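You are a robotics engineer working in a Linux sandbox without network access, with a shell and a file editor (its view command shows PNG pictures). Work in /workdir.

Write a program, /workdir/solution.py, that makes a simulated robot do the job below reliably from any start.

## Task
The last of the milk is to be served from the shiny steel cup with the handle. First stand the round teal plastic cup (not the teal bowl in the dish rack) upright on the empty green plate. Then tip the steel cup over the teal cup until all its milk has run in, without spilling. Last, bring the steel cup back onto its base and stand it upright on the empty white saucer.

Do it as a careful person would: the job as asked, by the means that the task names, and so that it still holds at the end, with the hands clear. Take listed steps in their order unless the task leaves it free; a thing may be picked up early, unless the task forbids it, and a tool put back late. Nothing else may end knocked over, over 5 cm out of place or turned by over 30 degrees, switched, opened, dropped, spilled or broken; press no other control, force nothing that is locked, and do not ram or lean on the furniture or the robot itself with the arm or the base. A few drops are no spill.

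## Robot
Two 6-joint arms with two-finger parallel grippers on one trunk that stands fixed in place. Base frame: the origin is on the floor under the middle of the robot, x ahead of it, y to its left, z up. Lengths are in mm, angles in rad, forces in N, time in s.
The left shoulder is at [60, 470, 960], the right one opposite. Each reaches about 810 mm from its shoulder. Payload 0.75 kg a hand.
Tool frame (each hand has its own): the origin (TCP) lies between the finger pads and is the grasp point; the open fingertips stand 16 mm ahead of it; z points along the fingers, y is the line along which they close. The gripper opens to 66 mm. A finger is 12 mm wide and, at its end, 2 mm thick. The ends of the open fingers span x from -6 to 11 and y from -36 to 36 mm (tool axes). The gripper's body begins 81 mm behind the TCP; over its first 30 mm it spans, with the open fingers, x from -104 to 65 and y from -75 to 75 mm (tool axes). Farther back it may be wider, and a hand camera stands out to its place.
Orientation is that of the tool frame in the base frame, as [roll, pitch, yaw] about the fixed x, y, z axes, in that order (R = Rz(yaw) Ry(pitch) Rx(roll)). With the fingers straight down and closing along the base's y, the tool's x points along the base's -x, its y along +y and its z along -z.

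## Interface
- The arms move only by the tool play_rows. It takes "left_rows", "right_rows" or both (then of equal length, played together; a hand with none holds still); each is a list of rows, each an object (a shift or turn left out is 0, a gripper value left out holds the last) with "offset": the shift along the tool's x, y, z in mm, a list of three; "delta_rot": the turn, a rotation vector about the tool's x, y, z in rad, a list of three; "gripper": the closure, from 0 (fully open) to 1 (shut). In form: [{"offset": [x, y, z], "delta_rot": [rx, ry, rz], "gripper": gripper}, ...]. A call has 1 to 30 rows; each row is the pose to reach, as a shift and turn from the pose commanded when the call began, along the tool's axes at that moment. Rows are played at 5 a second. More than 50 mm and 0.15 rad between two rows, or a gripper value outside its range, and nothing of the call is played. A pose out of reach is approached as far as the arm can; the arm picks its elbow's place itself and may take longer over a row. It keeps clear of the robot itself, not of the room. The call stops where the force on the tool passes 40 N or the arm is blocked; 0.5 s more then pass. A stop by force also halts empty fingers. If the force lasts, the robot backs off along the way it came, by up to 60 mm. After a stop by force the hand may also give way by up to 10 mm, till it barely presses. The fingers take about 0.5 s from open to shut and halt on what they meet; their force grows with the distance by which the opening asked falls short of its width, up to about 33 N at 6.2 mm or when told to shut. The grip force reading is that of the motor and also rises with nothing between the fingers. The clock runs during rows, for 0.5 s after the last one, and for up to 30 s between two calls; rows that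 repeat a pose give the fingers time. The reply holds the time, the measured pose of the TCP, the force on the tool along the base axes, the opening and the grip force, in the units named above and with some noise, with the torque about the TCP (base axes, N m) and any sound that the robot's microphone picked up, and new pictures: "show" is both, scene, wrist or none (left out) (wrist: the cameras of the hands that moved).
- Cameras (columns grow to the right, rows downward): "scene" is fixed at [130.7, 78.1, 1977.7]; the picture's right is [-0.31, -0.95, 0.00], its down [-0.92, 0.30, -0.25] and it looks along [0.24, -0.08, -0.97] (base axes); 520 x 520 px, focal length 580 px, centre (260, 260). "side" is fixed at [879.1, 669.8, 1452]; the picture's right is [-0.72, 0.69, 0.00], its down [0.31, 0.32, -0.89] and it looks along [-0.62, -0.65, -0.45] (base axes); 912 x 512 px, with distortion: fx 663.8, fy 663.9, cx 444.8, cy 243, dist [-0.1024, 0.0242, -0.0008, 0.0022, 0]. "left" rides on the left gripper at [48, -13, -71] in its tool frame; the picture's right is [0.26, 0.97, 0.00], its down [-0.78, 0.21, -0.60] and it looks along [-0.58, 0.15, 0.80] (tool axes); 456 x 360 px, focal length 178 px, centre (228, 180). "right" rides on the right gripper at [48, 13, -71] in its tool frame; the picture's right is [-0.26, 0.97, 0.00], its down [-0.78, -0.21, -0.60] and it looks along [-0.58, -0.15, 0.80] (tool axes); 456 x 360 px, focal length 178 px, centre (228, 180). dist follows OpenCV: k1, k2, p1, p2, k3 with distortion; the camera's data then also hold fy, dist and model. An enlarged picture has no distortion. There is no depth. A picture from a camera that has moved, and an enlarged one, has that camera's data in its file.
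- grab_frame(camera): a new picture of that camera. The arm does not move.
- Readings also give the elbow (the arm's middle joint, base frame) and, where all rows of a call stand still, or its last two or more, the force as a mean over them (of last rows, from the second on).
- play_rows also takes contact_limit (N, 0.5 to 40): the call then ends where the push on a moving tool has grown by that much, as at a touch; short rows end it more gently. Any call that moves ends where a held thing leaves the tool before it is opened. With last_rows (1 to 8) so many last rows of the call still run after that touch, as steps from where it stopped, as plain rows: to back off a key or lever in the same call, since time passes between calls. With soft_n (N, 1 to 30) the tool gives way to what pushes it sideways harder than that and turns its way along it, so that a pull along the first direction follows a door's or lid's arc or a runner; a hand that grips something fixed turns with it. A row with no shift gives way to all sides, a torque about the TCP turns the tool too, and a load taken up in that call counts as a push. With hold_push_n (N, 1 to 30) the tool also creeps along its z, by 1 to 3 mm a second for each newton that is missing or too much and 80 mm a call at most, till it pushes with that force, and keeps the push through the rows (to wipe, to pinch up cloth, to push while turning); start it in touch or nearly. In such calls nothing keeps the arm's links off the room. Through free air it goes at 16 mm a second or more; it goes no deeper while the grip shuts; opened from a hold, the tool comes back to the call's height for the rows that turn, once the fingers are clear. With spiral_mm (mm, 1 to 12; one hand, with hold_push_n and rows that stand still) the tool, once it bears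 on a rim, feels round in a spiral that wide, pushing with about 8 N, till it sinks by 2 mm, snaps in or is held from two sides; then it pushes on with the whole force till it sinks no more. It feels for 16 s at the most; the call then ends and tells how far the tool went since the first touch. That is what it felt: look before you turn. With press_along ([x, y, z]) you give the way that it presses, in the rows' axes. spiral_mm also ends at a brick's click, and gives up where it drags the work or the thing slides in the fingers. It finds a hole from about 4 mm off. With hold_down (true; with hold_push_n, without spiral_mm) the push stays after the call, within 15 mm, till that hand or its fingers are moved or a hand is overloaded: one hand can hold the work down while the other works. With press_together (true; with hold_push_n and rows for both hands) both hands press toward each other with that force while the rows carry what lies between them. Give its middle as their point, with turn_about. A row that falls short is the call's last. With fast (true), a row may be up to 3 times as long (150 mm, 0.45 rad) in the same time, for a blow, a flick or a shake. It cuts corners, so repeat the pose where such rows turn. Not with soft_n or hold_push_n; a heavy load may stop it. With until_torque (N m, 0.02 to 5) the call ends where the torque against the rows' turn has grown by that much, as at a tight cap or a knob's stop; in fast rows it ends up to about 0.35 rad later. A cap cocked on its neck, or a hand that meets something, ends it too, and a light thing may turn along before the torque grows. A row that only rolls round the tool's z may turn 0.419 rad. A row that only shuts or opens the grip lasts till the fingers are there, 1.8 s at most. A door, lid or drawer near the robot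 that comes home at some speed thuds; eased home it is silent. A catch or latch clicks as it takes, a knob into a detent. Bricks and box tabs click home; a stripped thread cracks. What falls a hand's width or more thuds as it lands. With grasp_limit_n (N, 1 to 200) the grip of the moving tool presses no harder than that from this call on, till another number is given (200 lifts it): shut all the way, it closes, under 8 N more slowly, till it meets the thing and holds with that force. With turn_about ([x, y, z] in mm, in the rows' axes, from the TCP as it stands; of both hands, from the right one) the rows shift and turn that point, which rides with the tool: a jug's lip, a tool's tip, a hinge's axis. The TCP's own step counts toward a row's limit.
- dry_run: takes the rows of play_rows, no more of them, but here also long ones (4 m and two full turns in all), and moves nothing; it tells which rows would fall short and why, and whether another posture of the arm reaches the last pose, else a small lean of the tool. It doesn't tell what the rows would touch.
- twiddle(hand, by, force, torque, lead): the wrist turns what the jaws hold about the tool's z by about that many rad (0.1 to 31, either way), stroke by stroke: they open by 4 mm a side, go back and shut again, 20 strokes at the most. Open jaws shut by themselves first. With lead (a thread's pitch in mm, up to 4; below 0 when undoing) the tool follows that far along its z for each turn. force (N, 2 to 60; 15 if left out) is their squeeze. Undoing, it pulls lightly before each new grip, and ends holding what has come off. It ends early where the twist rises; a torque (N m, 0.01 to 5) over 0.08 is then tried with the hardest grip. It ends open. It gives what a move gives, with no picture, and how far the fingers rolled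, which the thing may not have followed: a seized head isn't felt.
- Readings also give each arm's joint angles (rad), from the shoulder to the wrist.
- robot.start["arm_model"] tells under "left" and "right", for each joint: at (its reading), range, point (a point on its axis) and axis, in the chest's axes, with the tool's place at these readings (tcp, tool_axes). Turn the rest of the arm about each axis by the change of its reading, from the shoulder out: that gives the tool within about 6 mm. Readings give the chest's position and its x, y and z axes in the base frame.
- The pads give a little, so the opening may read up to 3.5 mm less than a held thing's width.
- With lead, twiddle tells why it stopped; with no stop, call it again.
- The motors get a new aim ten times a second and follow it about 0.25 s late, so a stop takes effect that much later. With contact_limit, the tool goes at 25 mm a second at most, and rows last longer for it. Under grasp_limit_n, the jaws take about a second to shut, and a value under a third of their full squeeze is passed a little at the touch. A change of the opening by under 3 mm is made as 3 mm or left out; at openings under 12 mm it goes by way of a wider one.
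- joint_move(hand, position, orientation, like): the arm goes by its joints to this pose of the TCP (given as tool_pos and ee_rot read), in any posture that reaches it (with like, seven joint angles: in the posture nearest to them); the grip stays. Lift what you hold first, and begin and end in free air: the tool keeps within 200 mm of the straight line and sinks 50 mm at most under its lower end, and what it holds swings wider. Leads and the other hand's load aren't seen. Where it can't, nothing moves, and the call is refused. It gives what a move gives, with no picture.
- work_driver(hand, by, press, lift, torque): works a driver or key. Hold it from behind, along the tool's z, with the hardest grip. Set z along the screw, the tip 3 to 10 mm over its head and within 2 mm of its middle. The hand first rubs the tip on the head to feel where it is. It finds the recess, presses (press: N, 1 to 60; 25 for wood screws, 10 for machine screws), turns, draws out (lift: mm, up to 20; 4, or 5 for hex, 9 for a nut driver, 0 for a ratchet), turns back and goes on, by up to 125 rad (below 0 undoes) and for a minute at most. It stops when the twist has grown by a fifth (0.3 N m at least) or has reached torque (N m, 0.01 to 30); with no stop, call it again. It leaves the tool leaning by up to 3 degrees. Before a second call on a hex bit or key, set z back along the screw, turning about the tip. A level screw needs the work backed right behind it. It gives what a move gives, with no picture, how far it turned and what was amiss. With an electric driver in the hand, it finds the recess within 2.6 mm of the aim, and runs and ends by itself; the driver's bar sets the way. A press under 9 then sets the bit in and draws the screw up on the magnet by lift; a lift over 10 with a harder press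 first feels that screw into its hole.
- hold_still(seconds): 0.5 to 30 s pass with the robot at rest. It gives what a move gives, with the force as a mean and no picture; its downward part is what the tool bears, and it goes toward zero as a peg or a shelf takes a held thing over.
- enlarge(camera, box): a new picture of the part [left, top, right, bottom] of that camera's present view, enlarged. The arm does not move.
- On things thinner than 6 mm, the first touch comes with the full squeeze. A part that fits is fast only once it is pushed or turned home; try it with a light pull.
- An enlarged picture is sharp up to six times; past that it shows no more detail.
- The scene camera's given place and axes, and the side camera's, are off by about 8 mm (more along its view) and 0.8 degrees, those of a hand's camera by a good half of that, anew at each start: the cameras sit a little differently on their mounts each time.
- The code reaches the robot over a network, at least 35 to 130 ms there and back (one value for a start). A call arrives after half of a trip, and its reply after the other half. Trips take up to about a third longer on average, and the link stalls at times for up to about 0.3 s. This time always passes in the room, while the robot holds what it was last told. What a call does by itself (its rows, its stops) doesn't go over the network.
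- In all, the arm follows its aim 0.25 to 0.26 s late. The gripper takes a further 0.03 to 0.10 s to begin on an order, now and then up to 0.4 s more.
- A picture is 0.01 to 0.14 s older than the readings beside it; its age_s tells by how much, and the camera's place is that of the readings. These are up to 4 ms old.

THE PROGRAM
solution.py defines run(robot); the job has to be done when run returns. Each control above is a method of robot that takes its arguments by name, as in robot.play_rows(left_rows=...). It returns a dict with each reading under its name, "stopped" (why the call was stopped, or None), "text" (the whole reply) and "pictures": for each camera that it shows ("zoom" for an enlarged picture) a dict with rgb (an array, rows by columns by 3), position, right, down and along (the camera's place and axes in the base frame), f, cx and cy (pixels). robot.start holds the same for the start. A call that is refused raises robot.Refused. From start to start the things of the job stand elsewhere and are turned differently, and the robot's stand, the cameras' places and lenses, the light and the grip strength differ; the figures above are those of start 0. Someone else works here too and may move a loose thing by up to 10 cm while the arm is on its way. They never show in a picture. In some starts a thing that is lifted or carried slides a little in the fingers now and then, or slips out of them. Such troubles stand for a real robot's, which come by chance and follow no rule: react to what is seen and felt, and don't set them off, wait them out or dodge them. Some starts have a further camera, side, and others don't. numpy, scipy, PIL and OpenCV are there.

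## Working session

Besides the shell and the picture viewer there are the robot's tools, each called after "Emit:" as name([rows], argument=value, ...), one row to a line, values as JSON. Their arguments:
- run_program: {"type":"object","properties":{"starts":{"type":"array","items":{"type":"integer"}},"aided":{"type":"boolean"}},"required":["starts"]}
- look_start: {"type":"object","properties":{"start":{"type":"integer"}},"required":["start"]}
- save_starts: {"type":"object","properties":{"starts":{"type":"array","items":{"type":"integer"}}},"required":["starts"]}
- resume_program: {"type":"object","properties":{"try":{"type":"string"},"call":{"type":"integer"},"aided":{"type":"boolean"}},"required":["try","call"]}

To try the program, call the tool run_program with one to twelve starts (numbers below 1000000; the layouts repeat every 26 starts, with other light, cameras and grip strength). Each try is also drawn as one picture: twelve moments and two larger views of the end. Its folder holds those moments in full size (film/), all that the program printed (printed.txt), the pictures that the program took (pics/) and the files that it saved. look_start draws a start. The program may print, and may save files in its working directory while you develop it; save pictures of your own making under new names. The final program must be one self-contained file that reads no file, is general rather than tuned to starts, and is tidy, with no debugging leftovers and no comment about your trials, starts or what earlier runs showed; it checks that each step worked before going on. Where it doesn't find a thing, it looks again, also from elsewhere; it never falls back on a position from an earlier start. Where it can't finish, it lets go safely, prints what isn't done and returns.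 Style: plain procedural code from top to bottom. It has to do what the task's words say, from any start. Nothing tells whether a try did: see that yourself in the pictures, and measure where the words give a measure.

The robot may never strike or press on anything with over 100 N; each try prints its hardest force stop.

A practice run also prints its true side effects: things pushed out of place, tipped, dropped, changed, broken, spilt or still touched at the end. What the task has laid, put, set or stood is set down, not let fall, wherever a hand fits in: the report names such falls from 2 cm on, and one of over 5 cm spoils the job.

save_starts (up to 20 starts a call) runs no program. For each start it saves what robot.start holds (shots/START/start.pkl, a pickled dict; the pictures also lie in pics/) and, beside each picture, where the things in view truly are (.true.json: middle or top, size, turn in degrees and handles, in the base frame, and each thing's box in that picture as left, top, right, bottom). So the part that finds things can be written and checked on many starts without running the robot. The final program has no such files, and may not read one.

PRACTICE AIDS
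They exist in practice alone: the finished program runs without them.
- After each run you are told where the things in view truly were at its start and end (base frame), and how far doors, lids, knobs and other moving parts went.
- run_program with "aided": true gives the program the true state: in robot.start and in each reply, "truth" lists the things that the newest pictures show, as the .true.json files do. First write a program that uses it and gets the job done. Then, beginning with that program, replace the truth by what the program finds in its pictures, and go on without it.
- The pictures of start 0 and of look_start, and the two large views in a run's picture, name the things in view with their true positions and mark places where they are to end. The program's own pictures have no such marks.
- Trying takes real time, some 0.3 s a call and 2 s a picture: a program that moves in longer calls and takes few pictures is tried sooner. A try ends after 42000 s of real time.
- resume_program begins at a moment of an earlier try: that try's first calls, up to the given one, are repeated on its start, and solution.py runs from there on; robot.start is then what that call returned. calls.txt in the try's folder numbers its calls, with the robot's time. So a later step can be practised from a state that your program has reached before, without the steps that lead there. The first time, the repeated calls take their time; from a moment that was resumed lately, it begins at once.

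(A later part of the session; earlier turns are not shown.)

```bash
cd /workdir; cat dev/p2.py
```

```text
# ---------------------------------------------------------------- pictures

def project(picture, points):
    d = points - picture["position"]
    depth = np.maximum(d @ picture["along"], 1.0)
    return np.stack([picture["cx"] + picture["f"] * (d @ picture["right"]) / depth,
                     picture["cy"] + picture["f"] * (d @ picture["down"]) / depth], -1)


def pixels_per_mm(picture, point):
    return picture["f"] / max((point - picture["position"]) @ picture["along"], 1.0)


def moved_camera(picture, T):
    axes = {name: T[:3, :3] @ picture[name] for name in ("right", "down", "along")}
    return dict(picture, position=at(T, np.asarray(picture["position"])), **axes)


def lens(camera):
    """The camera's data as it stands now."""
    return state["lens"][camera] if camera == "scene" else moved_camera(state["lens"][camera], tool_pose(camera))


def middle(kind, T):
    return at(T, SHAPES[kind]["outline"][-1][1] / 2 * UP)


def blot(picture, points):
    hull = cv2.convexHull(np.clip(project(picture, points), -9999, 9999).astype(np.int32))
    cv2.fillConvexPoly(picture["mask"], hull, 0)
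    cv2.polylines(picture["mask"], [hull], True, 0, int(picture["f"] / 45) % 30 + 1)


def snap(camera, around, radius=None):
    """A picture, enlarged to that radius round a point if one is given. Its mask is 0 where the robot is in the way."""
    view = lens(camera)
    if radius is None:
        picture = state["robot"].grab_frame(camera=camera)["pictures"][camera]
    else:
        size = np.array(view["rgb"].shape[1::-1])
        uv = project(view, around + radius * np.vstack([circle(np.cos(a), np.sin(a), n=8) for a in (-1.2, -0.6, 0, 0.6, 1.2)]))
        low, high = np.clip(uv.min(0), 0, size).astype(int), np.clip(uv.max(0), 0, size).astype(int)
        if np.min(high - low) < 20:
            return None
        picture = state["robot"].enlarge(camera=camera, box=low.tolist() + high.tolist())["pictures"]["zoom"]
    picture = dict(picture, position=view["position"], mask=np.ones(picture["rgb"].shape[:2], np.float32))
    for hand in SIDE:
        if hand == camera:
            for s in (-1, 1):
                blot(picture, at(tool_pose(hand), (FINGER + opening_of(hand) / 2 * Y) * [1, s, 1]))
            continue
        for point, r in zip(*balls(hand, tool_pose(hand), opening_of(hand))):
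            if 60 < (point - view["position"]) @ view["along"] < (around - view["position"]) @ view["along"] + 20:
                centre = np.clip(project(picture, point), -9999, 9999).astype(int).tolist()
                cv2.circle(picture["mask"], centre, int(r * pixels_per_mm(picture, point)), 0, -1)
    return picture


def sample(image, uv):
    grid = uv.reshape(-1, uv.shape[-2], 2).astype(np.float32)
    values = cv2.remap(image, grid[..., 0], grid[..., 1], cv2.INTER_LINEAR, borderMode=cv2.BORDER_CONSTANT)
    return values.reshape(uv.shape[:-1] + image.shape[2:])


def visible(picture, uv):
    inside = np.all((uv > 3) & (uv < np.array(picture["mask"].shape[::-1]) - 4), axis=-1)
    return inside & (sample(picture["mask"], uv) > 0.5)


def tint(kind, picture, blur):
    if (kind, blur) not in picture:
        mix = np.log(picture["rgb"].astype(np.float32) + 20) @ np.float32(SHAPES[kind]["paint"])
        picture[kind, blur] = cv2.GaussianBlur(mix, (0, 0), blur)
    return picture[kind, blur]


def slopes(kind, picture, scale):
    """The directions in which the picture's tint rises, as vectors of length 1 where an edge is clear."""
    blur = max(0.7, 2 ** (round(2 * np.log2(0.8 * scale)) / 2))
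    if (kind, blur, "slopes") not in picture:
        image = tint(kind, picture, blur)
        g = np.dstack([cv2.Sobel(image, cv2.CV_32F, 1, 0), cv2.Sobel(image, cv2.CV_32F, 0, 1)]) * np.float32(blur / 8)
        g /= np.sqrt((g * g).sum(2, keepdims=True) + np.float32(0.012 ** 2))
        picture[kind, blur, "slopes"] = g * picture["mask"][..., None]
    return picture[kind, blur, "slopes"]


# ---------------------------------------------------------------- fitting a thing's edges to a picture

def pieces(line_3d, line_2d, n, sign):
    s = np.r_[0, np.cumsum(np.linalg.norm(np.diff(line_2d, axis=0), axis=1))]
    points = np.stack([np.interp(np.linspace(0, s[-1], n + 1), s, line_3d[:, i]) for i in range(3)], 1)
    return np.column_stack([points[:-1], points[1:], np.full(n, sign)])


def body_edges(kind, T, picture):
    """A thing's outline and rings as the camera sees them: rows of start, end (in its own axes) and sign."""
    shape, body = SHAPES[kind], skin(kind)
    uv = project(picture, at(T, body))
    order = cv2.convexHull(uv.astype(np.float32), returnPoints=False).ravel()
    order = np.r_[order, order[0]]
    edges = [pieces(body[order], uv[order], 120, shape["sign"])]
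    for radius, height, sign in shape["rings"]:
        if unit(at(inv(T), picture["position"]) - height * UP)[2] > 0.12:
            ring = circle(radius, height, shape["oval"])[np.r_[0, 71:-1:-1]]
            edges.append(pieces(ring, project(picture, at(T, ring)), 60, sign))
    return np.vstack(edges)


def handle_edges(T, picture):
    eye, edges = at(inv(T), picture["position"]), []
    radii, heights = np.array(SHAPES["pot"]["outline"]).T
    for a, b in zip(HANDLE[:-1], HANDLE[1:]):
        side = HANDLE_RADIUS * unit(np.cross(b - a, a - eye))
        n = int(np.linalg.norm(np.cross(b - a, unit(a - eye))) / 3) + 1
        for s in (side, -side):
            points = a + s + np.linspace(0.1, 0.9, n + 1)[:, None] * (b - a)
            ray = points[:-1, None] + np.arange(3, 140, 4)[:, None] * unit(eye - a)
            inside = np.hypot(ray[..., 0], ray[..., 1]) < np.interp(ray[..., 2], heights, radii, left=0, right=0)
            edges.append(np.column_stack([points[:-1], points[1:], np.zeros(n)])[~inside.any(1)])
    return np.vstack(edges)


def all_edges(kind, T, picture, handle):
    edges = body_edges(kind, T, picture)
    return np.vstack([edges, handle_edges(T, picture)]) if kind == "pot" and handle else edges


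def laid_out(edges, T, picture):
    """The edges' middles in the room, and their runs and outward normals in the picture."""
    a, b = at(T, edges[:, :3]), at(T, edges[:, 3:6])
    run = project(picture, b) - project(picture, a)
    return (a + b) / 2, run, run[:, ::-1] * [1, -1] / np.maximum(np.linalg.norm(run, axis=1), 1e-6)[:, None]


def agreement(kind, edges, T, picture, shifts=np.zeros((1, 3))):
    """For each shift of the thing and each edge, how well the picture has an edge there: -1 to 1."""
    points, _, normal = laid_out(edges, T, picture)
    g = sample(slopes(kind, picture, pixels_per_mm(picture, T[:3, 3])), project(picture, shifts[:, None] + points))
    inward = -g[..., 0] * normal[:, 0] - g[..., 1] * normal[:, 1]
    across = g[..., 0] * normal[:, 1] - g[..., 1] * normal[:, 0]
    return np.where(edges[:, 6] == 0, inward ** 2 - across ** 2, edges[:, 6] * inward * np.abs(inward))


def quality(kind, T, picture, handle):
    edges = all_edges(kind, T, picture, handle)
    seen = visible(picture, project(picture, laid_out(edges, T, picture)[0]))
    return agreement(kind, edges, T, picture).sum() / max(seen.sum(), 0.55 * len(edges))


def coloured(kind, T, picture):
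    """Whether the picture has the thing's colour just inside its outline."""
    uv = project(picture, at(T, body_edges(kind, T, picture)[:120, :3]))
    uv = uv.mean(0) + (0.92 if kind == "cup" else 0.75) * (uv - uv.mean(0))
    r, g, b = sample(picture["rgb"], uv)[visible(picture, uv)].T + 10.0
    grey = np.maximum(np.maximum(r, g), b) < 1.4 * np.minimum(np.minimum(r, g), b)
    right = {"cup": (g > 1.35 * r) & (b > 1.35 * r) & (b > 0.85 * g), "plate": (g > 1.15 * r) & (g > 1.15 * b),
             "saucer": grey & (g > 140), "pot": grey}[kind]
    return len(right) > 25 and right.mean() > 0.55


def likely(kind, T, picture, shifts, count, handle):
    """The few shifts of a pose that fit the picture best, as (score, pose)."""
    score = agreement(kind, all_edges(kind, T, picture, handle)[::2], T, picture, shifts).mean(1)
    found = []
    for _ in range(count):
        i = np.argmax(score)
        found.append((score[i], shift(shifts[i]) @ T))
        score[np.linalg.norm(shifts - shifts[i], axis=1) < 9] = -1
    return found


def edge_offsets(kind, picture, uv, run, normal, sign, reach):
    """How far along its normal the picture's edge lies from each piece, and how strong it is."""
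    s = np.arange(-np.ceil(reach) - 1, np.ceil(reach) + 1.1, 0.5)
    across = uv[:, None] + s[:, None] * normal[:, None]
    profile = sum(sample(tint(kind, picture, 0.7), across + k * run[:, None]) for k in (-0.33, 0, 0.33)) / 3
    usable = visible(picture, across[:, [0, -1]]).all(1)[:, None]
    fall = cv2.blur((profile[:, :-2] - profile[:, 2:]) * usable, (1, 5)) * usable
    g = np.where(sign[:, None] == 0, np.abs(fall), np.maximum(fall * sign[:, None], 0))
    peak = g[:, 1:-1] * ((g[:, 1:-1] >= g[:, :-2]) & (g[:, 1:-1] > g[:, 2:]))
    i, k = np.arange(len(uv)), np.argmax(peak * np.exp(-(s[2:-2] / reach) ** 2), 1)
    left, centre, right = g[i, k], g[i, k + 1], g[i, k + 2]
    return s[k + 2] + 0.25 * np.clip((right - left) / np.maximum(2 * centre - left - right, 1e-6), -1, 1), peak[i, k]


def refine(kind, start, picture, handle, depth, tilt, spin):
    """Draws a pose onto the picture's edges; depth (mm), tilt and spin (rad) say how far it may be off in these."""
    pivot = middle(kind, start)
    scale, ray = pixels_per_mm(picture, pivot), unit(pivot - picture["position"])
    prior = np.zeros((6, 6))
    prior[:3, :3] = np.eye(3) / 30 ** 2 + np.outer(ray, ray) / depth ** 2
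    prior[3:, 3:] = start[:3, :3] @ np.diag(1 / np.array([tilt, tilt, spin]) ** 2) @ start[:3, :3].T
    x, T = np.zeros(6), start
    for reach in np.maximum(scale * np.array([4, 3, 2, 1.5, 1.2, 1.2]), 1.5):
        edges = all_edges(kind, T, picture, handle)
        points, run, normal = laid_out(edges, T, picture)
        uv = project(picture, points)
        offset, strength = edge_offsets(kind, picture, uv, run, normal, edges[:, 6], reach)
        nudges = [axis + 0 * points for axis in np.eye(3)] + [np.cross(axis, points - pivot - x[:3]) for axis in np.eye(3)]
        J = np.column_stack([((project(picture, points + 0.001 * d) - uv) * normal).sum(1) / 0.001 for d in nudges])
        dx = np.zeros(6)
        for _ in range(4):
            w = strength / (strength + 0.04) / (1 + ((offset - J @ dx) / (0.35 * reach)) ** 2) ** 2 / max(scale, 1) ** 2
            dx = np.linalg.solve(J.T @ (w[:, None] * J) + prior, J.T @ (w * offset) - prior @ x)
        x += dx
        T = shift(x[:3]) @ turn_about(pivot, x[3:]) @ start
    return T


def with_handle(T, picture):
    """The pot's pose turned about its axis till the handle fits, or None if no handle stands out."""
    angles, score = np.radians(np.arange(0, 360, 3.0)), []
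    for angle in angles:
        turned = T @ turn(angle * UP)
        edges = handle_edges(turned, picture)
        score.append(agreement("pot", edges, turned, picture).sum() / np.sqrt(len(edges) + 20) if len(edges) else 0)
    best = np.argmax(score)
    rival = np.max(np.array(score)[np.cos(angles - angles[best]) < np.cos(0.5)])
    return T @ turn(angles[best] * UP) if score[best] > max(1.3, 1.2 * rival) else None


def fit(kind, guess, picture, reach, turned, tilt):
    """The best pose within reach of a guess and its quality. turned: the guess's turn about its axis can be trusted."""
    pivot = middle(kind, guess)
    ray = unit(pivot - picture["position"])
    grid = np.arange(-reach, reach + 0.1, max(1.6, reach / 25, 1.1 / pixels_per_mm(picture, pivot)))
    depths = np.linspace(-0.7, 0.7, 5 if reach > 25 else 3) * min(reach, 40) if reach > 12 else [0]
    shifts = np.stack(np.meshgrid(grid, grid, depths), -1).reshape(-1, 3) @ frame(pivot, ray, picture["down"])[:3, :3].T
    starts = [T for _, T in likely(kind, guess, picture, shifts, 4, turned)]
    if kind == "cup" and not turned:
        starts = [T @ turn(angle * UP) for T in starts[:2] for angle in (0, 1.05, 2.1)]
    poses = [refine(kind, T, picture, turned, min(reach, 20) ** 2 / 20, tilt, tilt / 3 if turned else 0.2) for T in starts]
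    score, T = max(((quality(kind, T, picture, turned), T) for T in poses), key=lambda p: p[0])
    if kind == "pot" and not turned and score > 0.6 * SHAPES[kind]["sure"]:
        handled = with_handle(T, picture)
        if handled is None:
            return 0.0, T
        T = refine(kind, handled, picture, True, 10, tilt, 0.1)
        score = quality(kind, T, picture, True)
    return score * coloured(kind, T, picture), T


def portrait(camera, kind, T, margin, behind):
    """An enlarged picture of a thing. behind: None, or the kind and pose of another thing that hides part of it."""
    picture = snap(camera, middle(kind, T), SHAPES[kind]["size"] + margin)
    if picture is not None and behind is not None:
        blot(picture, at(behind[1], skin(behind[0], 24)))
    return picture


def sight(camera, kind, guess, reach, turned=False, tilt=0.06, behind=None):
    """The pose of a thing near a guess as this camera sees it, or None."""
    picture = portrait(camera, kind, guess, reach, behind)
    score, T = (0, None) if picture is None else fit(kind, guess, picture, reach, turned, tilt)
    return T if score > SHAPES[kind]["sure"] else None


def still_there(camera, kind, T, behind):
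    picture = portrait(camera, kind, T, 6, behind)
    return picture is not None and fit(kind, T, picture, 4, True, 0.02)[0] > 0.6 * SHAPES[kind]["sure"]


def search(camera, kind, low, high):
    """Looks for an upright thing anywhere between two corners on the counter; its pose or None."""
    picture = snap(camera, np.r_[(low + high) / 2, COUNTER])
    tile, heights = (160, [0]) if camera == "scene" else (70, [-22, 0, 22])
    found = []
    for x in np.arange(low[0] + tile / 2, high[0] + tile / 2, tile):
        for y in np.arange(low[1] + tile / 2, high[1] + tile / 2, tile):
            T = upright([x, y, COUNTER])
            scale = pixels_per_mm(picture, T[:3, 3])
            if scale < 2 and visible(picture, project(picture, at(T, circle(0.6 * tile, 30, n=8)))).any():
                grid = np.arange(-tile / 2, tile / 2, max(2.0, 1.1 / scale))
                found += likely(kind, T, picture, np.stack(np.meshgrid(grid, grid, heights), -1).reshape(-1, 3), 3, False)
    tried = []
    for score, T in sorted(found, key=lambda f: -f[0])[:25]:
        if len(tried) < 4 and score > 0.12 and coloured(kind, T, picture) and all(apart(T, t) > 30 for t in tried):
            tried.append(T)
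            T = sight(camera, kind, T, 20, tilt=0.03 if camera == "scene" else 0.06)
            if T is not None:
                return T
    return None


def calibrate(hand):
    """Finds where the hand's camera truly sits, from its fingertips, seen against two different backgrounds."""
    shots = []
    for tool in (shift([380, SIDE[hand] * 350, 1110]) @ pointing(-0.4 * SIDE[hand], 1.45), None):
        park(hand) if tool is None else travel(hand, tool)
        shots.append(state["robot"].enlarge(camera=hand, box=[114, 90, 342, 270])["pictures"]["zoom"])
    view = moved_camera(shots[1], inv(tool_pose(hand)))
    bright = cv2.GaussianBlur(np.maximum(shots[0]["rgb"], shots[1]["rgb"]).max(2).astype(np.float32), (0, 0), 0.7)
    rows, columns = np.indices(bright.shape)
    A, b, half = np.zeros((3, 3)), np.zeros(3), opening_of(hand) / 2
    for s in (-1, 1):
        tip, beyond = project(view, np.array([[11, s * (half + 1), 16], [12, s * (half + 0.5), 16]]))
        near = np.hypot(columns - tip[0], rows - tip[1]) < 0.22 * view["f"]
        dark, light = np.percentile(bright[near], [4, 70])
        blob = ((bright < dark + 0.35 * (light - dark)) & near).astype(np.uint8)
        count, labels, stats, _ = cv2.connectedComponentsWithStats(cv2.morphologyEx(blob, cv2.MORPH_OPEN, np.ones((3, 3))))
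        if count < 2:
            return
        finger = np.argwhere(labels == 1 + np.argmax(stats[1:, 4]))[:, ::-1]
        out = finger @ unit(beyond - tip)
        u, v = (finger[out > out.max() - 1].mean(0) - [view["cx"], view["cy"]]) / view["f"]
        ray = unit(view["along"] + u * view["right"] + v * view["down"])
        across = np.eye(3) - np.outer(ray, ray)
        A, b = A + across, b + across @ [7.7, s * (half + 0.45), 16.2]
    position = np.linalg.solve(A, b)
    if np.linalg.norm(position - view["position"]) < 15:
        state["lens"][hand]["position"] = position


# ---------------------------------------------------------------- knowing where things are

def note(kind, T):
    """Remembers a thing as standing upright where it was seen, on the counter or in a dish."""
    dishes = [dish for dish in ("plate", "saucer") if kind in ("cup", "pot") and dish in world]
    height = COUNTER + WELL * any(apart(T, world[dish]) < 60 for dish in dishes)
    world[kind] = upright([T[0, 3], T[1, 3], height], yaw(T))


def looking(hand, heading, pitch, point, distance):
    """The tool pose from which its camera sees a point at that distance, between the fingers."""
    ray = distance * unit(np.array([-0.21, 0.13 * SIDE[hand], 0.97]))
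    return shift(point) @ pointing(heading, pitch) @ shift(-ray - state["lens"][hand]["position"])


def overlook(hands, point, distance):
    """Brings the camera of one of these hands steeply over a point, and tells which."""
    options = []
    for hand in hands:
        for pitch in np.arange(0.5, 1.25, 0.1):
            tool = looking(hand, bearing(point - SHOULDER[hand]), pitch, point, distance)
            far = np.linalg.norm(point - SHOULDER[hand]) / 500
            options.append((cost(hand, [tool], opening=66.0) - 2 * pitch + far, (hand, tool)))
    choice = cheapest(options)[1]
    if choice is None:
        raise Trouble("no hand's camera can be brought over the place")
    travel(*choice)
    return choice[0]


def find(kind):
    """Looks for a thing where it last was, then all over the scene picture, then with the hands' cameras."""
    T = sight("scene", kind, world[kind], 25, tilt=0.03) if kind in world else None
    if T is None:
        T = search("scene", kind, *WORK_AREA)
    if T is not None:
        ray = middle(kind, T) - lens("scene")["position"]
        T = shift(ray * (COUNTER + WELL / 2 - T[2, 3]) / ray[2]) @ T
    spots = [world[kind][:2, 3]] if kind in world else []
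    for spot in spots + [(600, 100), (600, -200), (380, 220), (380, -220), (700, 150), (700, -300)]:
        if T is None:
            hand = overlook(SIDE, np.r_[spot, COUNTER + 30], 310)
            T = search(hand, kind, np.maximum(np.array(spot) - 210, WORK_AREA[0]), np.minimum(np.array(spot) + 210, WORK_AREA[1]))
            park(hand)
    if T is None:
        raise Trouble(f"the {NAMES[kind]} is not to be seen standing on the counter")
    note(kind, T)


def stands_on(kind, dish):
    return apart(world[kind], world[dish]) < {"cup": 30, "pot": 18}[kind]
```

```bash
cd /workdir; cat dev/p3.py
```

```text
# ---------------------------------------------------------------- grasps and plans

def rim_grip(kind, around, slant, flip):
    """One finger inside the wall and one outside; slant leans the hand along the wall for a longer reach."""
    (low_r, low_z), (top_r, top_z) = SHAPES[kind]["outline"][-2:]
    out, along = compass(around), compass(around + np.pi / 2)
    down = unit((low_r - top_r) * out + (low_z - top_z) * UP)
    depth, a = 22 - 7 * abs(slant), abs(slant)
    back = 5.5 * np.cos(a) + (depth + 5.5 * np.sin(a)) * np.tan(a + 0.29)
    front = 5.5 * np.cos(a) + max(depth * np.tan(0.29 - a), 0)
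    radius = (top_r + np.sqrt(max(top_r ** 2 - (back + front) ** 2 / 4, 0))) / 2 - 1
    tip = top_z * UP + radius * out + depth * down + np.sign(slant) * (back - front) / 2 * along
    grasp = frame(tip, np.cos(slant) * down + np.sin(slant) * along, flip * np.cross(down, along))
    return {"kind": kind, "grasp": grasp @ shift([-2.5, 0, -16]), "way": (depth + 22) * down, "opening": 30.0,
            "side": 0, "cost": 0.8 * slant ** 2}


def handle_grip(side, swing=-0.1):
    """One finger through the handle, the other outside its upright bar. Side 1 has the pot to the hand's right."""
    fingers = np.cos(0.54) * compass(side * (swing - np.pi / 2)) - np.sin(0.54) * UP
    grasp = frame(np.array([72.4, 0, 52.3]), fingers, np.cross(HANDLE[1] - HANDLE[2], fingers))
    return {"kind": "pot", "grasp": grasp @ shift([-1.8, 0, -1.0]), "way": 40 * fingers, "opening": 22.0,
            "side": side, "cost": 4 * (swing + 0.1) ** 2}


def rim_grips(kind):
    slants = np.radians([0, 15, -15, 30, -30, 40, -40, 50, -50, 58, -58])
    grips = [rim_grip(kind, around, slant, flip)
             for around in np.radians(np.arange(0, 360, 15)) for slant in slants for flip in (1, -1)]
    return [grip for grip in grips if grip["grasp"][2, 0] < 0.3]


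def handle_grips():
    return [handle_grip(side, swing) for side in (1, -1) for swing in (-0.36, -0.23, -0.1, 0.03, 0.16)]


def approach(grip, thing):
    """The tool's poses on its way in: for a close look, at the ready and in the grasp."""
    ready = thing @ shift(-grip["way"]) @ grip["grasp"]
    return [raised(ready @ shift(-15 * UP), 25), ready, thing @ grip["grasp"]]


def own(grip):
    return ("pot", "handle") if grip["kind"] == "pot" else ("cup",)


def taking_cost(hand, grip, thing):
    tools = approach(grip, thing)
    if inverse(hand, tools[-1])[3] * grip["side"] < -0.8:
        return np.inf
    return grip["cost"] + cost(hand, tools, own(grip) if grip["side"] else (grip["kind"],), grip["opening"])


def ways_to_take(grips):
    """(cost, hand, grip) for those of the grips that an arm can take now, the cheapest first."""
    options = [(taking_cost(hand, grip, world[grip["kind"]]), hand, grip) for hand in SIDE for grip in grips]
    return sorted((o for o in options if o[0] < np.inf), key=lambda o: o[0])


def holding_cost(hand, grip, things):
    """The cost of holding the thing in these poses. By the handle, the forearm has to stay rolled to one side."""
    tools = [T @ grip["grasp"] for T in things]
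    if any(inverse(hand, tool)[3] * grip["side"] < 0 for tool in tools):
        return np.inf
    return cost(hand, tools, own(grip), grip["opening"])


def best_stand(hand, grip, dish):
    """The cost and the pose of the thing when it is stood in a dish, turned as suits the arm."""
    thing, place, options = world[grip["kind"]], world[dish][:3, 3] + WELL * UP, []
    straight = yaw(thing) - bearing(thing[:3, 3] - SHOULDER[hand]) + bearing(place - SHOULDER[hand])
    for swing in np.radians(np.arange(-180, 180, 12) if grip["side"] else np.arange(-84, 85, 12)):
        T = upright(place, straight + swing)
        options.append((holding_cost(hand, grip, [T, raised(T, 45)]) + (0.02 if grip["side"] else 0.2) * swing ** 2, T))
    return cheapest(options)


def tipped(grasp, cup, heading, tilt, gap):
    """The pot's pose with its lip a little past the cup's middle and its lowest point that gap above the cup's rim."""
    T = turn(-np.radians(tilt) * Y)
    T = turn((heading - bearing((T @ grasp)[:3, 2])) * UP) @ T
    place = cup + LIP_AHEAD * np.cross(UP, T[:3, 1]) - at(T, LIP)
    place[2] = cup[2] + SHAPES["cup"]["outline"][-1][1] + gap - at(T, skin("pot", 24))[:, 2].min()
    return shift(place) @ T


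def pour_poses(grip, cup, heading):
    return [tipped(grip["grasp"], cup, heading, tilt, gap) for tilt, gap, _ in POUR[:2] + POUR[2::2]]


def best_pour(hand, grip):
    """The cost of pouring, and the heading of the hand for it."""
    cup = world["cup"][:3, 3]
    headings = bearing(cup - SHOULDER[hand]) + grip["side"] * np.radians(np.arange(16, 95, 8))
    return cheapest((holding_cost(hand, grip, pour_poses(grip, cup, heading)), heading) for heading in headings)


def serving_costs():
    """For each hand and each side of the handle, the cost of what is left to do once the pot is held."""
    costs = {}
    for hand in SIDE:
        for side in (1, -1):
            stand = best_stand(hand, handle_grip(side), "saucer")[0]
            costs[hand, side] = stand if state["poured"] else best_pour(hand, handle_grip(side))[0] + min(stand, 6)
    return costs


def better_places(later):
    """Free poses for the pot, turned and maybe nearer, each with the cost of going on from there."""
    pot, plate, saucer = world["pot"], world["plate"][:3, 3], world["saucer"][:3, 3]
    here, options = np.r_[pot[:2, 3], COUNTER], []
    aims = [plate, (plate + saucer) / 2, np.array([480, 0, COUNTER])]
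    for place in [here] + [here + far * compass(bearing(aim - here)) for aim in aims for far in (45, 90, 140, 220)]:
        if place[0] < 330 or room(place[None], 50, ("pot", "handle")) < 8:
            continue
        for swing in np.radians(np.arange(-168, 170, 12)):
            goal = upright(place, yaw(pot) + swing)
            if room(at(goal, HANDLE), HANDLE_RADIUS, ("pot", "handle")) < 8:
                continue
            prices = []
            for (hand, side), rest in later.items():
                half_way = 8 - 3 * np.cos(yaw(goal) - bearing(place - SHOULDER[hand]) - 2.25 * side)
                prices.append(rest + min(taking_cost(hand, handle_grip(side), goal), half_way))
            options.append((min(prices) + 0.15 * swing ** 2 + apart(goal, pot) / 400, goal))
    return options


def turning_plan(later):
    """The cost, hand, grip and goal for moving the pot so that its handle can be taken well afterwards."""
    pot, goals, best = world["pot"], better_places(later), (np.inf, None)
    takes = ways_to_take(rim_grips("pot") + handle_grips())[:80]
    plans = [(first + rest, hand, grip, goal) for first, hand, grip in takes for rest, goal in goals]
    for bound, hand, grip, goal in sorted(plans, key=lambda plan: plan[0]):
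        if bound >= best[0]:
            break
        if slack(inverse(hand, goal @ grip["grasp"])).min() > 0:
            way = [raised(T, LIFT) for T in [pot] + between(pot, goal, 100, 0.6)] + [goal]
            best = cheapest([best, (bound + holding_cost(hand, grip, way), (hand, grip, goal))])
    return best


# ---------------------------------------------------------------- taking, carrying and putting down

def closer_look(hand, kind, thing, reach, turned, tilt):
    seen = sight(hand, kind, thing, reach, turned, tilt)
    if seen is None and not turned:
        seen = sight(hand, kind, thing, reach, True, tilt)
    if seen is None:
        raise Trouble(f"the {NAMES[kind]} is not where it was")
    if apart(seen, thing) > 50 or kind == "pot" and np.cos(yaw(seen) - yaw(thing)) < np.cos(0.35):
        note(kind, seen)
        raise Trouble(f"the {NAMES[kind]} does not stand as it did")
    return seen


def take(hand, grip):
    """Goes in by three looks, each nearer than the last, and closes the fingers."""
    kind, origin = grip["kind"], world[grip["kind"]]
    overlook([hand], middle(kind, origin), 250)
    seen = closer_look(hand, kind, origin, 45, False, 0.06)
    seen = upright(seen[:3, 3], yaw(seen))
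    skew = turn((yaw(origin) - yaw(seen)) * UP if kind == "cup" else 0 * UP)
    travel(hand, approach(grip, seen @ skew)[0])
    seen = closer_look(hand, kind, seen, 22, True, 0.06)
    open_to(hand, grip["opening"])
    state["retreat"] = (hand, -0.3 * seen[:3, :3] @ skew[:3, :3] @ grip["way"])
    for _ in range(4):
        line(hand, approach(grip, seen @ skew)[1], 10)
        settle(hand, approach(grip, seen @ skew)[1], 3.5)
        before, seen = seen, closer_look(hand, kind, seen, 10, True, 0.02)
        if np.linalg.norm(middle(kind, seen) - middle(kind, before)) < 2.5:
            break
    thing = seen @ skew
    tool = thing @ grip["grasp"]
    state["retreat"] = (hand, -thing[:3, :3] @ grip["way"])
    line(hand, shift(0.3 * state["retreat"][1]) @ tool, 7)
    line(hand, tool, 4)
    settle(hand, tool, 3.5)
    open_to(hand, 0, grasp_limit_n=14 if kind == "cup" else 200)
    tool = tool_pose(hand)
    thing = turn_about(tool[:3, 3], -lean(thing)) @ thing
    state["held"] = dict(grip, hand=hand, grasp=inv(thing) @ tool, origin=thing, level=thing[2, 3] - origin[2, 3])
    state["retreat"] = None
    check_hold()


def holding():
    held = state["held"]
    return opening_of(held["hand"]) > (4.5 if held["side"] else 0.8)


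def check_hold():
    if not holding():
        raise Trouble(f"the {NAMES[state['held']['kind']]} is not in the fingers")


def held_pose():
    held = state["held"]
    return tool_pose(held["hand"]) @ inv(held["grasp"])


def carry(goal):
    """Takes what is held to a pose, as low over the counter as the things on it allow."""
    held, start = state["held"], held_pose()
    hand, grasp, level = held["hand"], held["grasp"], held["level"]
    body = np.vstack([skin("pot", 12), HANDLE]) if held["kind"] == "pot" else skin("cup", 12)
    options = []
    for height in LIFT + np.array([0, 15, 35, 60, 90]):
        first, last = (raised(T, max(COUNTER + level + height - T[2, 3], 0)) for T in (start, goal))
        first = upright(first[:3, 3], yaw(first))
        for early in (0.5, 0.8, 0.2):
            midway = upright((first[:3, 3] + last[:3, 3]) / 2, yaw(first)) @ turn(early * rotation(inv(first) @ last))
            way = [first] + between(first, midway, 14, 0.07) + between(midway, last, 14, 0.07)
            joints = np.array([inverse(hand, T @ grasp) for T in way])
            if slack(joints).min() > -0.08 and np.abs(np.diff(joints, axis=0)).max() < 0.6:
                true_way = [raised(T, -level) for T in way[::2]]
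                free = min(min(room(at(T, body), 0, own(held)), clearance(hand, T @ grasp, own(held))) for T in true_way)
                options.append((height / 100 + max(15 - free, 0) + abs(early - 0.5), way))
    way = cheapest(options, 12)[1]
    if way is None:
        raise Trouble(f"there is no clear way for the {NAMES[held['kind']]}")
    line(hand, way[0] @ grasp, 6)
    settle(hand, way[0] @ grasp, 5)
    check_hold()
    trace(hand, [T @ grasp for T in way[1:] + between(way[-1], goal, 8, 0.05)])
    settle(hand, goal @ grasp, 4)
    check_hold()


def back_off():
    """Draws the hand back the way it came, and opens it."""
    (hand, way), state["retreat"] = state["retreat"], None
    start = tool_pose(hand)
    out = shift(1.15 * way) @ start
    clear = shift(20 * unit(SHOULDER[hand] - out[:3, 3]) + 45 * UP) @ out
    trace(hand, between(start, out, 7, 0.1) + between(out, clear, 15, 0.1))
    open_to(hand, 66)


def let_go():
    held = state["held"]
    state["retreat"], state["held"] = (held["hand"], -held_pose()[:3, :3] @ held["way"]), None
    open_to(held["hand"], held["opening"] + 2)
    back_off()


def put_down(spot):
    """Lowers what is held till the arm no longer sinks, so that it stands before the fingers open."""
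    held = state["held"]
    hand, bottom = held["hand"], spot[2, 3] - (1 if held["kind"] == "cup" else 14)
    line(hand, raised(spot, 4) @ held["grasp"], 4)
    short = 0.0
    for _ in range(14):
        before = held_pose()[2, 3]
        if short > 5.5 or before < bottom:
            break
        line(hand, shift(-3 * UP) @ tool_pose(hand), 3)
        short = max(short + 2.3 - (before - held_pose()[2, 3]), 0)
    note(held["kind"], held_pose())
    let_go()


def move_to(spot):
    carry(raised(spot, LIFT))
    put_down(spot)


# ---------------------------------------------------------------- one hand's camera guides the other hand

def post_watch(things, point, away=np.zeros(3)):
    """Brings the free hand's camera to where it will see the held thing in these poses; if it can, not along away."""
    held = state["held"]
    eye, options = OTHER[held["hand"]], []
    points, radii = map(np.concatenate, zip(*(balls(held["hand"], T @ held["grasp"]) for T in things)))
    for heading in bearing(point - SHOULDER[eye]) + np.radians(np.arange(-75, 76, 15)):
        for pitch, distance in ((0.7, 280), (0.9, 280), (1.1, 280), (0.7, 340), (0.9, 340), (0.6, 420), (0.8, 420)):
            tool = looking(eye, heading, pitch, point, distance)
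            mine, my_radii = balls(eye, tool, 66.0)
            if np.min(np.linalg.norm(mine[:, None] - points, axis=2) - my_radii[:, None] - radii) < 50:
                continue
            ray = unit(at(tool, state["lens"][eye]["position"]) - point)
            aside = np.linalg.norm(np.cross(points - point, ray), axis=1) - radii
            hidden = np.sum(np.maximum(1 - aside[(points - point) @ ray > 30] / 70, 0) ** 2) / len(things)
            price = hidden + distance / 200 + abs(pitch - 0.85) + max(compass(heading) @ away, 0)
            options.append((price + cost(eye, [tool], opening=66.0), tool))
    tool = cheapest(options)[1]
    if tool is None:
        raise Trouble("the free hand finds no place to watch from")
    travel(eye, tool)
    state["watch"] = None


def guide(base, place):
    """Sees how the held thing lies to its base, which the holding arm takes to be at place.

    Corrects the grasp for how the thing has turned in the fingers, and returns the corrected place.
    """
    held, thing, known = state["held"], held_pose(), state["watch"]
    eye, kind = OTHER[held["hand"]], held["kind"]
    guess = raised(thing, -held["level"]) if known is None else standing(known) @ shift(-place) @ thing
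    seen = sight(eye, kind, guess, 45 if known is None else 20, kind == "pot", 0.12)
    if seen is None:
        raise Trouble(f"the {NAMES[kind]} is not seen in the hand")
    if known is None:
        known = state["watch"] = sight(eye, base, world[base], 55, behind=(kind, seen))
    elif not still_there(eye, base, known, (kind, seen)):
        known = None
    if known is None:
        raise Trouble(f"the {NAMES[base]} is not where it was")
    relative, tool = inv(standing(known)) @ seen, tool_pose(held["hand"])
    if kind == "cup":
        relative = relative @ turn((yaw(thing) - yaw(relative)) * UP)
    thing = turn_about(tool[:3, 3], rotation(relative @ inv(thing))) @ thing
    held["grasp"] = inv(thing) @ tool
    return thing[:3, 3] - relative[:3, 3]


def stand_on(dish):
    """Stands what is held in the middle of a dish, and checks that it stays there."""
    held = state["held"]
    hand, kind = held["hand"], held["kind"]
    park(OTHER[hand])
    spot = best_stand(hand, held, dish)[1]
    if spot is None:
        raise Trouble(f"the {hand} arm does not reach the {NAMES[dish]}")
    place = world[dish][:3, 3] + held["level"] * UP
    carry(upright(place + 48 * UP, yaw(spot)))
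    post_watch([spot, raised(spot, 40)], spot[:3, 3] + 40 * UP)
    for _ in range(5):
        place = guide(dish, place)
        spot = upright(place + WELL * UP, yaw(spot))
        if steps(held_pose(), raised(spot, 15), 5, 0.06) == 1 and apart(held_pose(), spot) < 3.5:
            break
        across = raised(spot, max(held_pose()[2, 3] - spot[2, 3] - 12, 15))
        trace(hand, [T @ held["grasp"] for T in between(held_pose(), across, 6, 0.04) + between(across, raised(spot, 15), 6, 1)])
        settle(hand, raised(spot, 15) @ held["grasp"])
    put_down(spot)
    guess = standing(state["watch"]) @ upright(WELL * UP, yaw(spot))
    seen = sight(OTHER[hand], kind, guess, 25, kind == "pot")
    if seen is None or seen[:3, 2] @ guess[:3, 2] < np.cos(0.2):
        raise Trouble(f"the {NAMES[kind]} is not seen upright on the {NAMES[dish]}")


# ---------------------------------------------------------------- the job

def tip(cup, heading, start, end, rows):
    """Goes evenly from one (tilt, gap) over the cup to another."""
    held = state["held"]
    stages = np.linspace(start, end, rows + 1)[1:]
    trace(held["hand"], [tipped(held["grasp"], cup, heading, *stage) @ held["grasp"] for stage in stages])
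    check_hold()


def pour():
    """Tips the pot slowly and low over the cup, so that the milk does not splash, till well past where it is empty."""
    held = state["held"]
    hand, heading = held["hand"], best_pour(held["hand"], held)[1]
    if heading is None:
        raise Trouble(f"the {hand} arm does not reach the teal cup")
    poses = pour_poses(held, world["cup"][:3, 3], heading)
    cup = world["cup"][:3, 3] + held["level"] * UP
    carry(raised(poses[0], held["level"]))
    post_watch(poses, world["cup"][:3, 3] + 80 * UP, np.cross(UP, poses[2][:3, 1]))
    cup = guide("cup", cup)
    try:
        for start, end in zip(POUR, POUR[1:]):
            tip(cup, heading, start[:2], end[:2], end[2])
            cup = guide("cup", cup)
            if not 60 < end[0] < 115:
                settle(hand, tipped(held["grasp"], cup, heading, *end[:2]) @ held["grasp"], 3)
        state["reading"] = state["robot"].hold_still(seconds=4)
        emptied = tilt_of(held_pose()) > 115
    finally:
        if holding():
            tilt = tilt_of(held_pose())
            tip(cup, heading, (tilt, 12), (tilt, 30), 4)
            tip(cup, heading, (tilt, 30), (0, 34), int(tilt / 4) + 1)
    if not emptied:
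        raise Trouble("the steel cup was not tipped far enough")
    state["poured"] = True


def cup_to_plate():
    takes = ways_to_take(rim_grips("cup"))[:40]
    choice = cheapest((price + best_stand(hand, grip, "plate")[0], (hand, grip)) for price, hand, grip in takes)[1]
    if choice is None:
        raise Trouble("neither arm reaches both the teal cup and the green plate")
    take(*choice)
    stand_on("plate")


def serve():
    """Takes the pot by its handle, pours if that is still to do and stands it on the saucer; or first turns it round."""
    later = serving_costs()
    takes = ways_to_take(handle_grips())
    price, choice = cheapest((first + later[hand, grip["side"]], (hand, grip)) for first, hand, grip in takes)
    if price > min(later.values()) + 1.5:
        turning_price, turning = turning_plan(later)
        if turning_price + 1.5 + state["turns"] < price:
            hand, grip, goal = turning
            take(hand, grip)
            move_to(raised(goal, state["held"]["level"]))
            state["turns"] += 1
            return
    if choice is None:
        raise Trouble("neither arm can take the steel cup and do the rest with it")
    take(*choice)
    if not state["poured"]:
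        pour()
    stand_on("saucer")


def clear_hands():
    """Puts back what is still held and takes both hands away from the things."""
    if state["held"] and holding():
        park(OTHER[state["held"]["hand"]])
        move_to(state["held"]["origin"])
    if state["held"]:
        let_go()
    if state["retreat"]:
        back_off()
    for hand in SIDE:
        park(hand)


def run(robot):
    state.update(robot=robot, reading=robot.start, held=None, retreat=None, watch=None, poured=False, turns=0)
    state["drift"] = {hand: np.zeros(6) for hand in SIDE}
    state["lens"] = {hand: moved_camera(robot.start["pictures"][hand], inv(tool_pose(hand))) for hand in SIDE}
    state["lens"]["scene"] = robot.start["pictures"]["scene"]
    world.clear()
    for hand in SIDE:
        calibrate(hand)
    for _ in range(9):
        try:
            clear_hands()
            for kind in ("plate", "saucer", "cup", "pot"):
                find(kind)
            if not stands_on("cup", "plate"):
                cup_to_plate()
            elif not state["poured"] or not stands_on("pot", "saucer"):
                serve()
            else:
                print("Done: the milk is in the teal cup on the green plate, and the steel cup stands on the saucer.")
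                return
        except (Trouble, robot.Refused) as trouble:
            print("Trying again, because", trouble)
    clear_hands()
    print("Not done")
```

```bash
cd /workdir; cat dev/wrap.py; cat dev/mk.sh; cat dev/show.py; cat dev/sim.py; cat dev/off.py
```

```text
# ======================= dev wrapper =======================
import builtins, pickle, sys, time, traceback
_OUT = open('out.txt', 'w', buffering=1); _LOG = []; _T = {'truth': None, 'clock': 0, 'calls': 0, 'pics': 0}
_TN = {'cup': 'plastic cup', 'plate': 'bread plate', 'saucer': 'saucer', 'pot': 'milk pot'}
np.set_printoptions(precision=1, suppress=True, linewidth=200)
def _p(*a): builtins.print(f"[{_T['clock']:6.1f} c{_T['calls']}]", *a, file=_OUT)
def print(*a): _p('PRINT', *a); builtins.print(*a)
def _true(kind):
    for t in _T['truth'] or []:
        if t['name'] == _TN[kind]: return t
def _ts(kind):
    t = _true(kind)
    if not t: return ''
    c = np.array(t['centre']); a = np.radians(t['yaw'] + (180 if kind == 'pot' else 0))
    if kind == 'pot' and t['tilt'] < 20: c = c - 18 * compass(a)
    return f"true {c[:2]} foot {t['foot_top_z'][0]} yaw {(np.degrees(a) + 180) % 360 - 180:.0f} tilt {t['tilt']}"
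def _ps(T): return 'None' if T is None else f"{T[:3, 3]} yaw {np.degrees(yaw(T)):.0f} lean {np.degrees(lean(T))[:2]}"
class _Robot:
    def __init__(s, r): s.r = r; s.start = r.start; s.Refused = r.Refused
    def __getattr__(s, name):
        def call(**k):
            _T['calls'] += 1
            r = getattr(s.r, name)(**k)
            _T['clock'] = r.get('clock', _T['clock'])
            if r.get('truth') is not None and r.get('pictures'):
                tr = r['truth']; _T['truth'] = tr['things'] if isinstance(tr, dict) else tr
            if name in ('play_rows', 'hold_still'):
                h = 'left' if 'left_rows' in k else 'right'
                extra = [l for l in r['text'].split('\n') if any(w in l.lower() for w in ('sound', 'heard', 'short', 'stopp', 'slip', 'left the'))]
                if r['stopped'] or extra: _p('   !!', r['stopped'], extra)
                if _VERBOSE and name == 'play_rows':
                    _p('    ', h, len(k[h + '_rows']), np.array(r[h + '_tool_pos']), 'F', np.array(r[h + '_ft_force']), 'o', r[h + '_opening'], 'q', np.degrees(np.array(r[h + '_joint angles']))[[0, 1, 3, 4, 5, 6]])
            return r
        return call
_fit = fit
def fit(kind, guess, picture, *a):
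    t = time.process_time(); score, T = _fit(kind, guess, picture, *a)
    stack = [f.name for f in traceback.extract_stack()[-7:-1] if not f.name.startswith('_') and f.name not in ('sight', 'call', 'run')]
    pic = {k: v for k, v in picture.items() if isinstance(k, str)}; pic['mask'] = pic['mask'].astype(np.uint8)
    _LOG.append(dict(pic=pic, cam=_T['cam'], kind=kind, guess=guess, args=a, T=T, score=score, tag=stack[-1], truth=_T['truth'], clock=_T['clock'], read={k: v for k, v in state['reading'].items() if k not in ('pictures', 'text', 'arm_model', 'truth')}))
    _p(f"  #{len(_LOG) - 1} {stack[-1]} {_T['cam']} {kind} {score:.2f} {_ps(T)} moved {T[:3, 3] - guess[:3, 3]} {_ts(kind)}")
    return score, T
_snap = snap
def snap(camera, *a):
    _T['cam'] = camera; _T['pics'] += 1
    return _snap(camera, *a)
def _trace(name, show=lambda *a: '', after=lambda r, *a: None):
    f = globals()[name]
    def _g(*a, **k):
        try: _p(name, show(*a))
        except Exception as e: _p(name, 'LOGERR', repr(e))
        r = f(*a, **k)
        try: s = after(r, *a)
        except Exception as e: s = 'LOGERR ' + repr(e)
        if s: _p('  ->', s)
        return r
    globals()[name] = _g
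def _peek(tag):
    if not _PEEK: return
    cam = 'side' if 'side' in _T['cams'] else 'scene'
    p = _T['cams'][cam]; p = dict(p, f=p.get('f', p.get('fx')))
    c = held_pose()[:3, 3] + 30 * held_pose()[:3, 2] if state['held'] else tool_pose(_T['hand'])[:3, 3]
    uv = project(p, c); r = 130 * pixels_per_mm(p, c); H, W = p['rgb'].shape[:2]
    box = [int(np.clip(uv[0] - r, 0, W - 30)), int(np.clip(uv[1] - r, 0, H - 30)), int(np.clip(uv[0] + r, 30, W)), int(np.clip(uv[1] + r, 30, H))]
    pic = state['robot'].enlarge(camera=cam, box=box)['pictures']['zoom']
    _LOG.append(dict(pic=pic, cam=cam, kind=None, tag=tag, truth=_T['truth'], clock=_T['clock']))
    _p(f"  #{len(_LOG) - 1} peek {tag}", _ts(state['held']['kind']) if state['held'] else '', '| held', _ps(held_pose()) if state['held'] else '')
_trace('calibrate', lambda h: h, lambda r, h: str(state['lens'][h]['position']))
_trace('take', lambda h, g: (_T.update(hand=h), f"{h} {g['kind']} side={g.get('side')} q={np.degrees(inverse(h, world[g['kind']] @ g['grasp']))}")[1],
       lambda r, h, g: (_peek('taken'), f"opening {opening_of(h)} level {state['held']['level']:.1f} grasp off {(inv(g['grasp']) @ state['held']['grasp'])[:3, 3]}")[1])
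_trace('carry', _ps, lambda r, g: (_peek('carried'), f"{_ps(held_pose())} opening {opening_of(state['held']['hand'])}")[1])
_trace('put_down', _ps, lambda r, s: _peek('put'))
_trace('let_go', lambda: (_peek('letgo'), _ps(held_pose()))[1])
_trace('guide', lambda *a: '', lambda r, *a: f"place {r} held {_ps(held_pose())}")
_trace('post_watch', lambda *a: '', lambda r, *a: (lambda h: f"{h} {tool_pose(h)[:3, 3]} q={np.degrees(inverse(h, tool_pose(h)))}")(OTHER[state['held']['hand']]))
_trace('tip', lambda c, h, a, b, n: f'to {b}')
for _n in ('pour', 'clear_hands', 'overlook'): _trace(_n)
_trace('stand_on', lambda d: d)
_run = run
def run(robot):
    _T['cams'] = robot.start['pictures']
    try: _run(_Robot(robot))
    except Exception: _p(traceback.format_exc()); builtins.print('CRASH', traceback.format_exc()[-400:])
    finally:
        _p('end; pictures', _T['pics']); pickle.dump(_LOG, open('log.pkl', 'wb'))
#!/bin/bash
# usage: mk.sh PEEK VERBOSE
cd /workdir
cat dev/p1.py dev/p2.py dev/p3.py > dev/prog.py
( cat dev/prog.py; echo; echo "_PEEK=${1:-0}; _VERBOSE=${2:-0}"; cat dev/wrap.py ) > solution.py
python3 -c "import ast;ast.parse(open('solution.py').read())"
import sys,glob
from off import *
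from sheet import sheet
d=glob.glob(f'runs/{sys.argv[1]}*')[0]
L=pickle.load(open(d+'/log.pkl','rb'))
idx=eval(sys.argv[2]) if len(sys.argv)>2 else range(len(L))
cols=int(sys.argv[3]) if len(sys.argv)>3 else 5
w=int(sys.argv[4]) if len(sys.argv)>4 else 330
plain=len(sys.argv)>5
ims=[];lab=[]
for i in idx:
    if i>=len(L): break
    e=L[i]
    if e['kind'] and not plain: ims.append(overlay(e['pic'],e['kind'],e['T'],guess=e['guess'])); lab.append(f"{i} {e['tag']} {e['cam'][0]} {e['kind']} {e['score']:.2f}")
    else: ims.append(e['pic']['rgb'][:,:,::-1]); lab.append(f"{i} {e['tag']}")
sheet(ims,'view/a.png',w=w,h=int(w*360/456),cols=cols,labels=lab)
# kinematic stand-in: perfect arm, perfect sight
from off import *
import prog,builtins,traceback
np.set_printoptions(precision=1,suppress=True,linewidth=200)
class Sim:
    class Refused(Exception): pass
    def __init__(s,i,move=None):
        s.start,th=setup(i); s.true=dict(world); s.read=dict(s.start); s.held=None; s.t=0; s.near={}; s.maxtilt=0; s.ev=[]; s.minq=np.full(6,9.)
        s.jug=[np.array(t['centre']) for t in th if t['name']=='milk jug']
        if not s.jug:
            c=[t for t in th if t['name']=='wiping cloth']; s.jug=[np.array([657,c[0]['centre'][1]-10,960])] if c else []
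        if move: 
            for k,d in move.items(): s.true[k]=shift(d)@s.true[k]
    def pose(s,h):
        T=shift(s.read[h+'_tool_pos']); T[:3,:3]=Rotation.from_euler('xyz',s.read[h+'_ee_rot']).as_matrix(); return T
    def hold_still(s,seconds): s.t+=seconds; return dict(s.read)
    def play_rows(s,**k):
        h='left' if 'left_rows' in k else 'right'; T0=s.pose(h); s.t+=0.2*len(k[h+'_rows'])+0.6
        for r in k[h+'_rows']:
            T=T0@shift(r.get('offset',[0,0,0]))@turn(r.get('delta_rot',[0,0,0]))
            if s.held and s.held[0]==h:
                kind=s.held[1]; P_=T@inv(s.held[2]); floor=900+9*any(apart(P_,s.true[d])<60 for d in ('plate','saucer'))
                if P_[2,3]<floor: T=raised(T,floor-P_[2,3]); P_=T@inv(s.held[2])
                s.true[kind]=P_; s.maxtilt=max(s.maxtilt,tilt_of(P_))
            s.read[h+'_tool_pos']=T[:3,3].copy(); s.read[h+'_ee_rot']=Rotation.from_matrix(T[:3,:3]).as_euler('xyz')
            q=inverse(h,T); s.minq=np.minimum(s.minq,slack(q))
            pts,rad=balls(h,T,s.read[h+'_opening'])
            for j in s.jug:
                for dx,R in ((23,43),(-45,8),(-64,8)):
                    out=np.linalg.norm(pts[:,:2]-(j[:2]+[dx,0]),axis=1)-R; over=pts[:,2]-1020
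                    s.near['jug']=min(s.near.get('jug',999),np.min(np.hypot(np.maximum(out,0),np.maximum(over,0))-rad))
            o,orad=balls(OTHER[h],s.pose(OTHER[h]),66)
            s.near['arm']=min(s.near.get('arm',999),np.min(np.linalg.norm(pts[:,None]-o,axis=2)-rad[:,None]-orad))
            s.near['top']=min(s.near.get('top',999),np.min(pts[:,2]-rad)-900)
            if 'gripper' in r:
                op=66*(1-r['gripper'])
                if op<1 and not s.held:
                    kind=min(('cup','pot'),key=lambda k:apart(s.true[k],T)); g=inv(s.true[kind])@T; s.held=(h,kind,g)
                    op=9.4 if g[0,3]>60 else 3.5; s.ev.append(f"{h[0]}:{kind}{'H' if op>5 else ''}")
                elif op<1: op=s.read[h+'_opening']
                elif s.held and s.held[0]==h: s.held=None
                s.read[h+'_opening']=op
        return dict(s.read,stopped=None)
S=[None]
prog.order_for=lambda hand,q: forward(hand,q)
prog.calibrate=lambda h: None
prog.sight=lambda cam,kind,*a,**k: S[0].true[kind].copy()
prog.search=lambda cam,kind,*a: S[0].true[kind].copy()
prog.still_there=lambda *a: True
if hasattr(prog,'milk_in_cup'): prog.milk_in_cup=lambda *a: True
def go(i,move=None):
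    S[0]=s=Sim(i,move); prog.print=lambda *a: s.ev.append('['+' '.join(map(str,a)).replace('Trying again, because ','')[:50]+']') if not str(a[0]).startswith('Done') else s.ev.append('DONE')
    t=time.time()
    try: prog.run(s)
    except Exception as e: s.ev.append('CRASH '+traceback.format_exc()[-300:])
    ev=[e for k,e in enumerate(s.ev) if not k or e!=s.ev[k-1] or e[0]!='[']
    return s,f"{i:2d} {s.t:.0f}s cpu {time.time()-t:.0f} tilt {s.maxtilt:.0f} near {[int(v) for v in s.near.values()]} slack {np.round(s.minq,2).min():.2f}@{np.argmin(s.minq)} "+' '.join(ev)
if __name__=='__main__':
    for i in eval(sys.argv[1]): print(go(i)[1],flush=True)
import sys,json,pickle,time
sys.path.insert(0,'dev')
import numpy as np
import prog as P
from prog import *
TN={'cup':'plastic cup','plate':'bread plate','saucer':'saucer','pot':'milk pot'}
def true_pose(kind,things):
    t=[t for t in things if t['name']==TN[kind]]
    if not t: return None
    t=t[0]
    if kind=='pot':
        a=np.radians(t['yaw']+180); c=np.array(t['centre'])-18*compass(a)
    else: a=np.radians(t['yaw']); c=np.array(t['centre'],float)
    c[2]=t['foot_top_z'][0]
    return upright(c,a)
def things_of(i):
    out={}
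    import glob
    for f in sorted(glob.glob(f'shots/{i}/pics/*.true.json')):
        for t in json.load(open(f))['things']: out.setdefault(t['name'],t)
    return list(out.values())
def fake(hand,tool):
    state['reading'][hand+'_tool_pos']=tool[:3,3].copy()
    state['reading'][hand+'_ee_rot']=Rotation.from_matrix(tool[:3,:3]).as_euler('xyz')
def setup(i):
    s=pickle.load(open(f'shots/{i}/start.pkl','rb'))
    state.update(reading=dict(s),held=None,poured=False,turns=0,drift={h:np.zeros(6) for h in SIDE})
    state['lens']={h:moved_camera(s['pictures'][h],inv(tool_pose(h))) for h in SIDE}; state['lens']['scene']=s['pictures']['scene']
    th=things_of(i); world.clear()
    for k in TN: world[k]=true_pose(k,th)
    return s,th
def parked():
    for h in SIDE: fake(h,shift([300,SIDE[h]*470,1160])@pointing(0,1.2))
class Fake:
    def __init__(s,start): s.start=start
    def grab_frame(s,camera): return {'pictures':{camera:dict(s.start['pictures'][camera])}}
    def enlarge(s,camera,box):
        p=s.start['pictures'][camera]; H,W=p['rgb'].shape[:2]; l,t,r,b=box
        k=min(W/(r-l),H/(b-t),6); cx,cy=(l+r)/2,(t+b)/2
        M=np.array([[k,0,W/2-k*cx],[0,k,H/2-k*cy]])
        return {'pictures':{'zoom':dict(p,rgb=cv2.warpAffine(p['rgb'],M,(W,H),flags=cv2.INTER_CUBIC),f=p['f']*k,cx=W/2+k*(p['cx']-cx),cy=H/2+k*(p['cy']-cy))}}
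def overlay(pic,kind,T,handle=True,k=1,guess=None):
    im=cv2.resize(pic['rgb'][:,:,::-1],None,fx=k,fy=k,interpolation=cv2.INTER_CUBIC)
    if 'mask' in pic:
        m=cv2.resize(pic['mask'].astype(np.float32),None,fx=k,fy=k)<0.5; im[m]=im[m]*0.6+np.array([60,0,60])
    for TT,col in ((guess,(255,128,0)),(T,(0,0,255))):
        if TT is None: continue
        e=all_edges(kind,TT,pic,handle); U=project(pic,laid_out(e,TT,pic)[0])
        for u in ((U+0.5)*k-0.5)[::(1 if TT is T else 3)]:
            if np.all(np.abs(u)<9999): cv2.circle(im,(int(u[0]*16),int(u[1]*16)),14,col,-1,cv2.LINE_AA,4)
    return im
```

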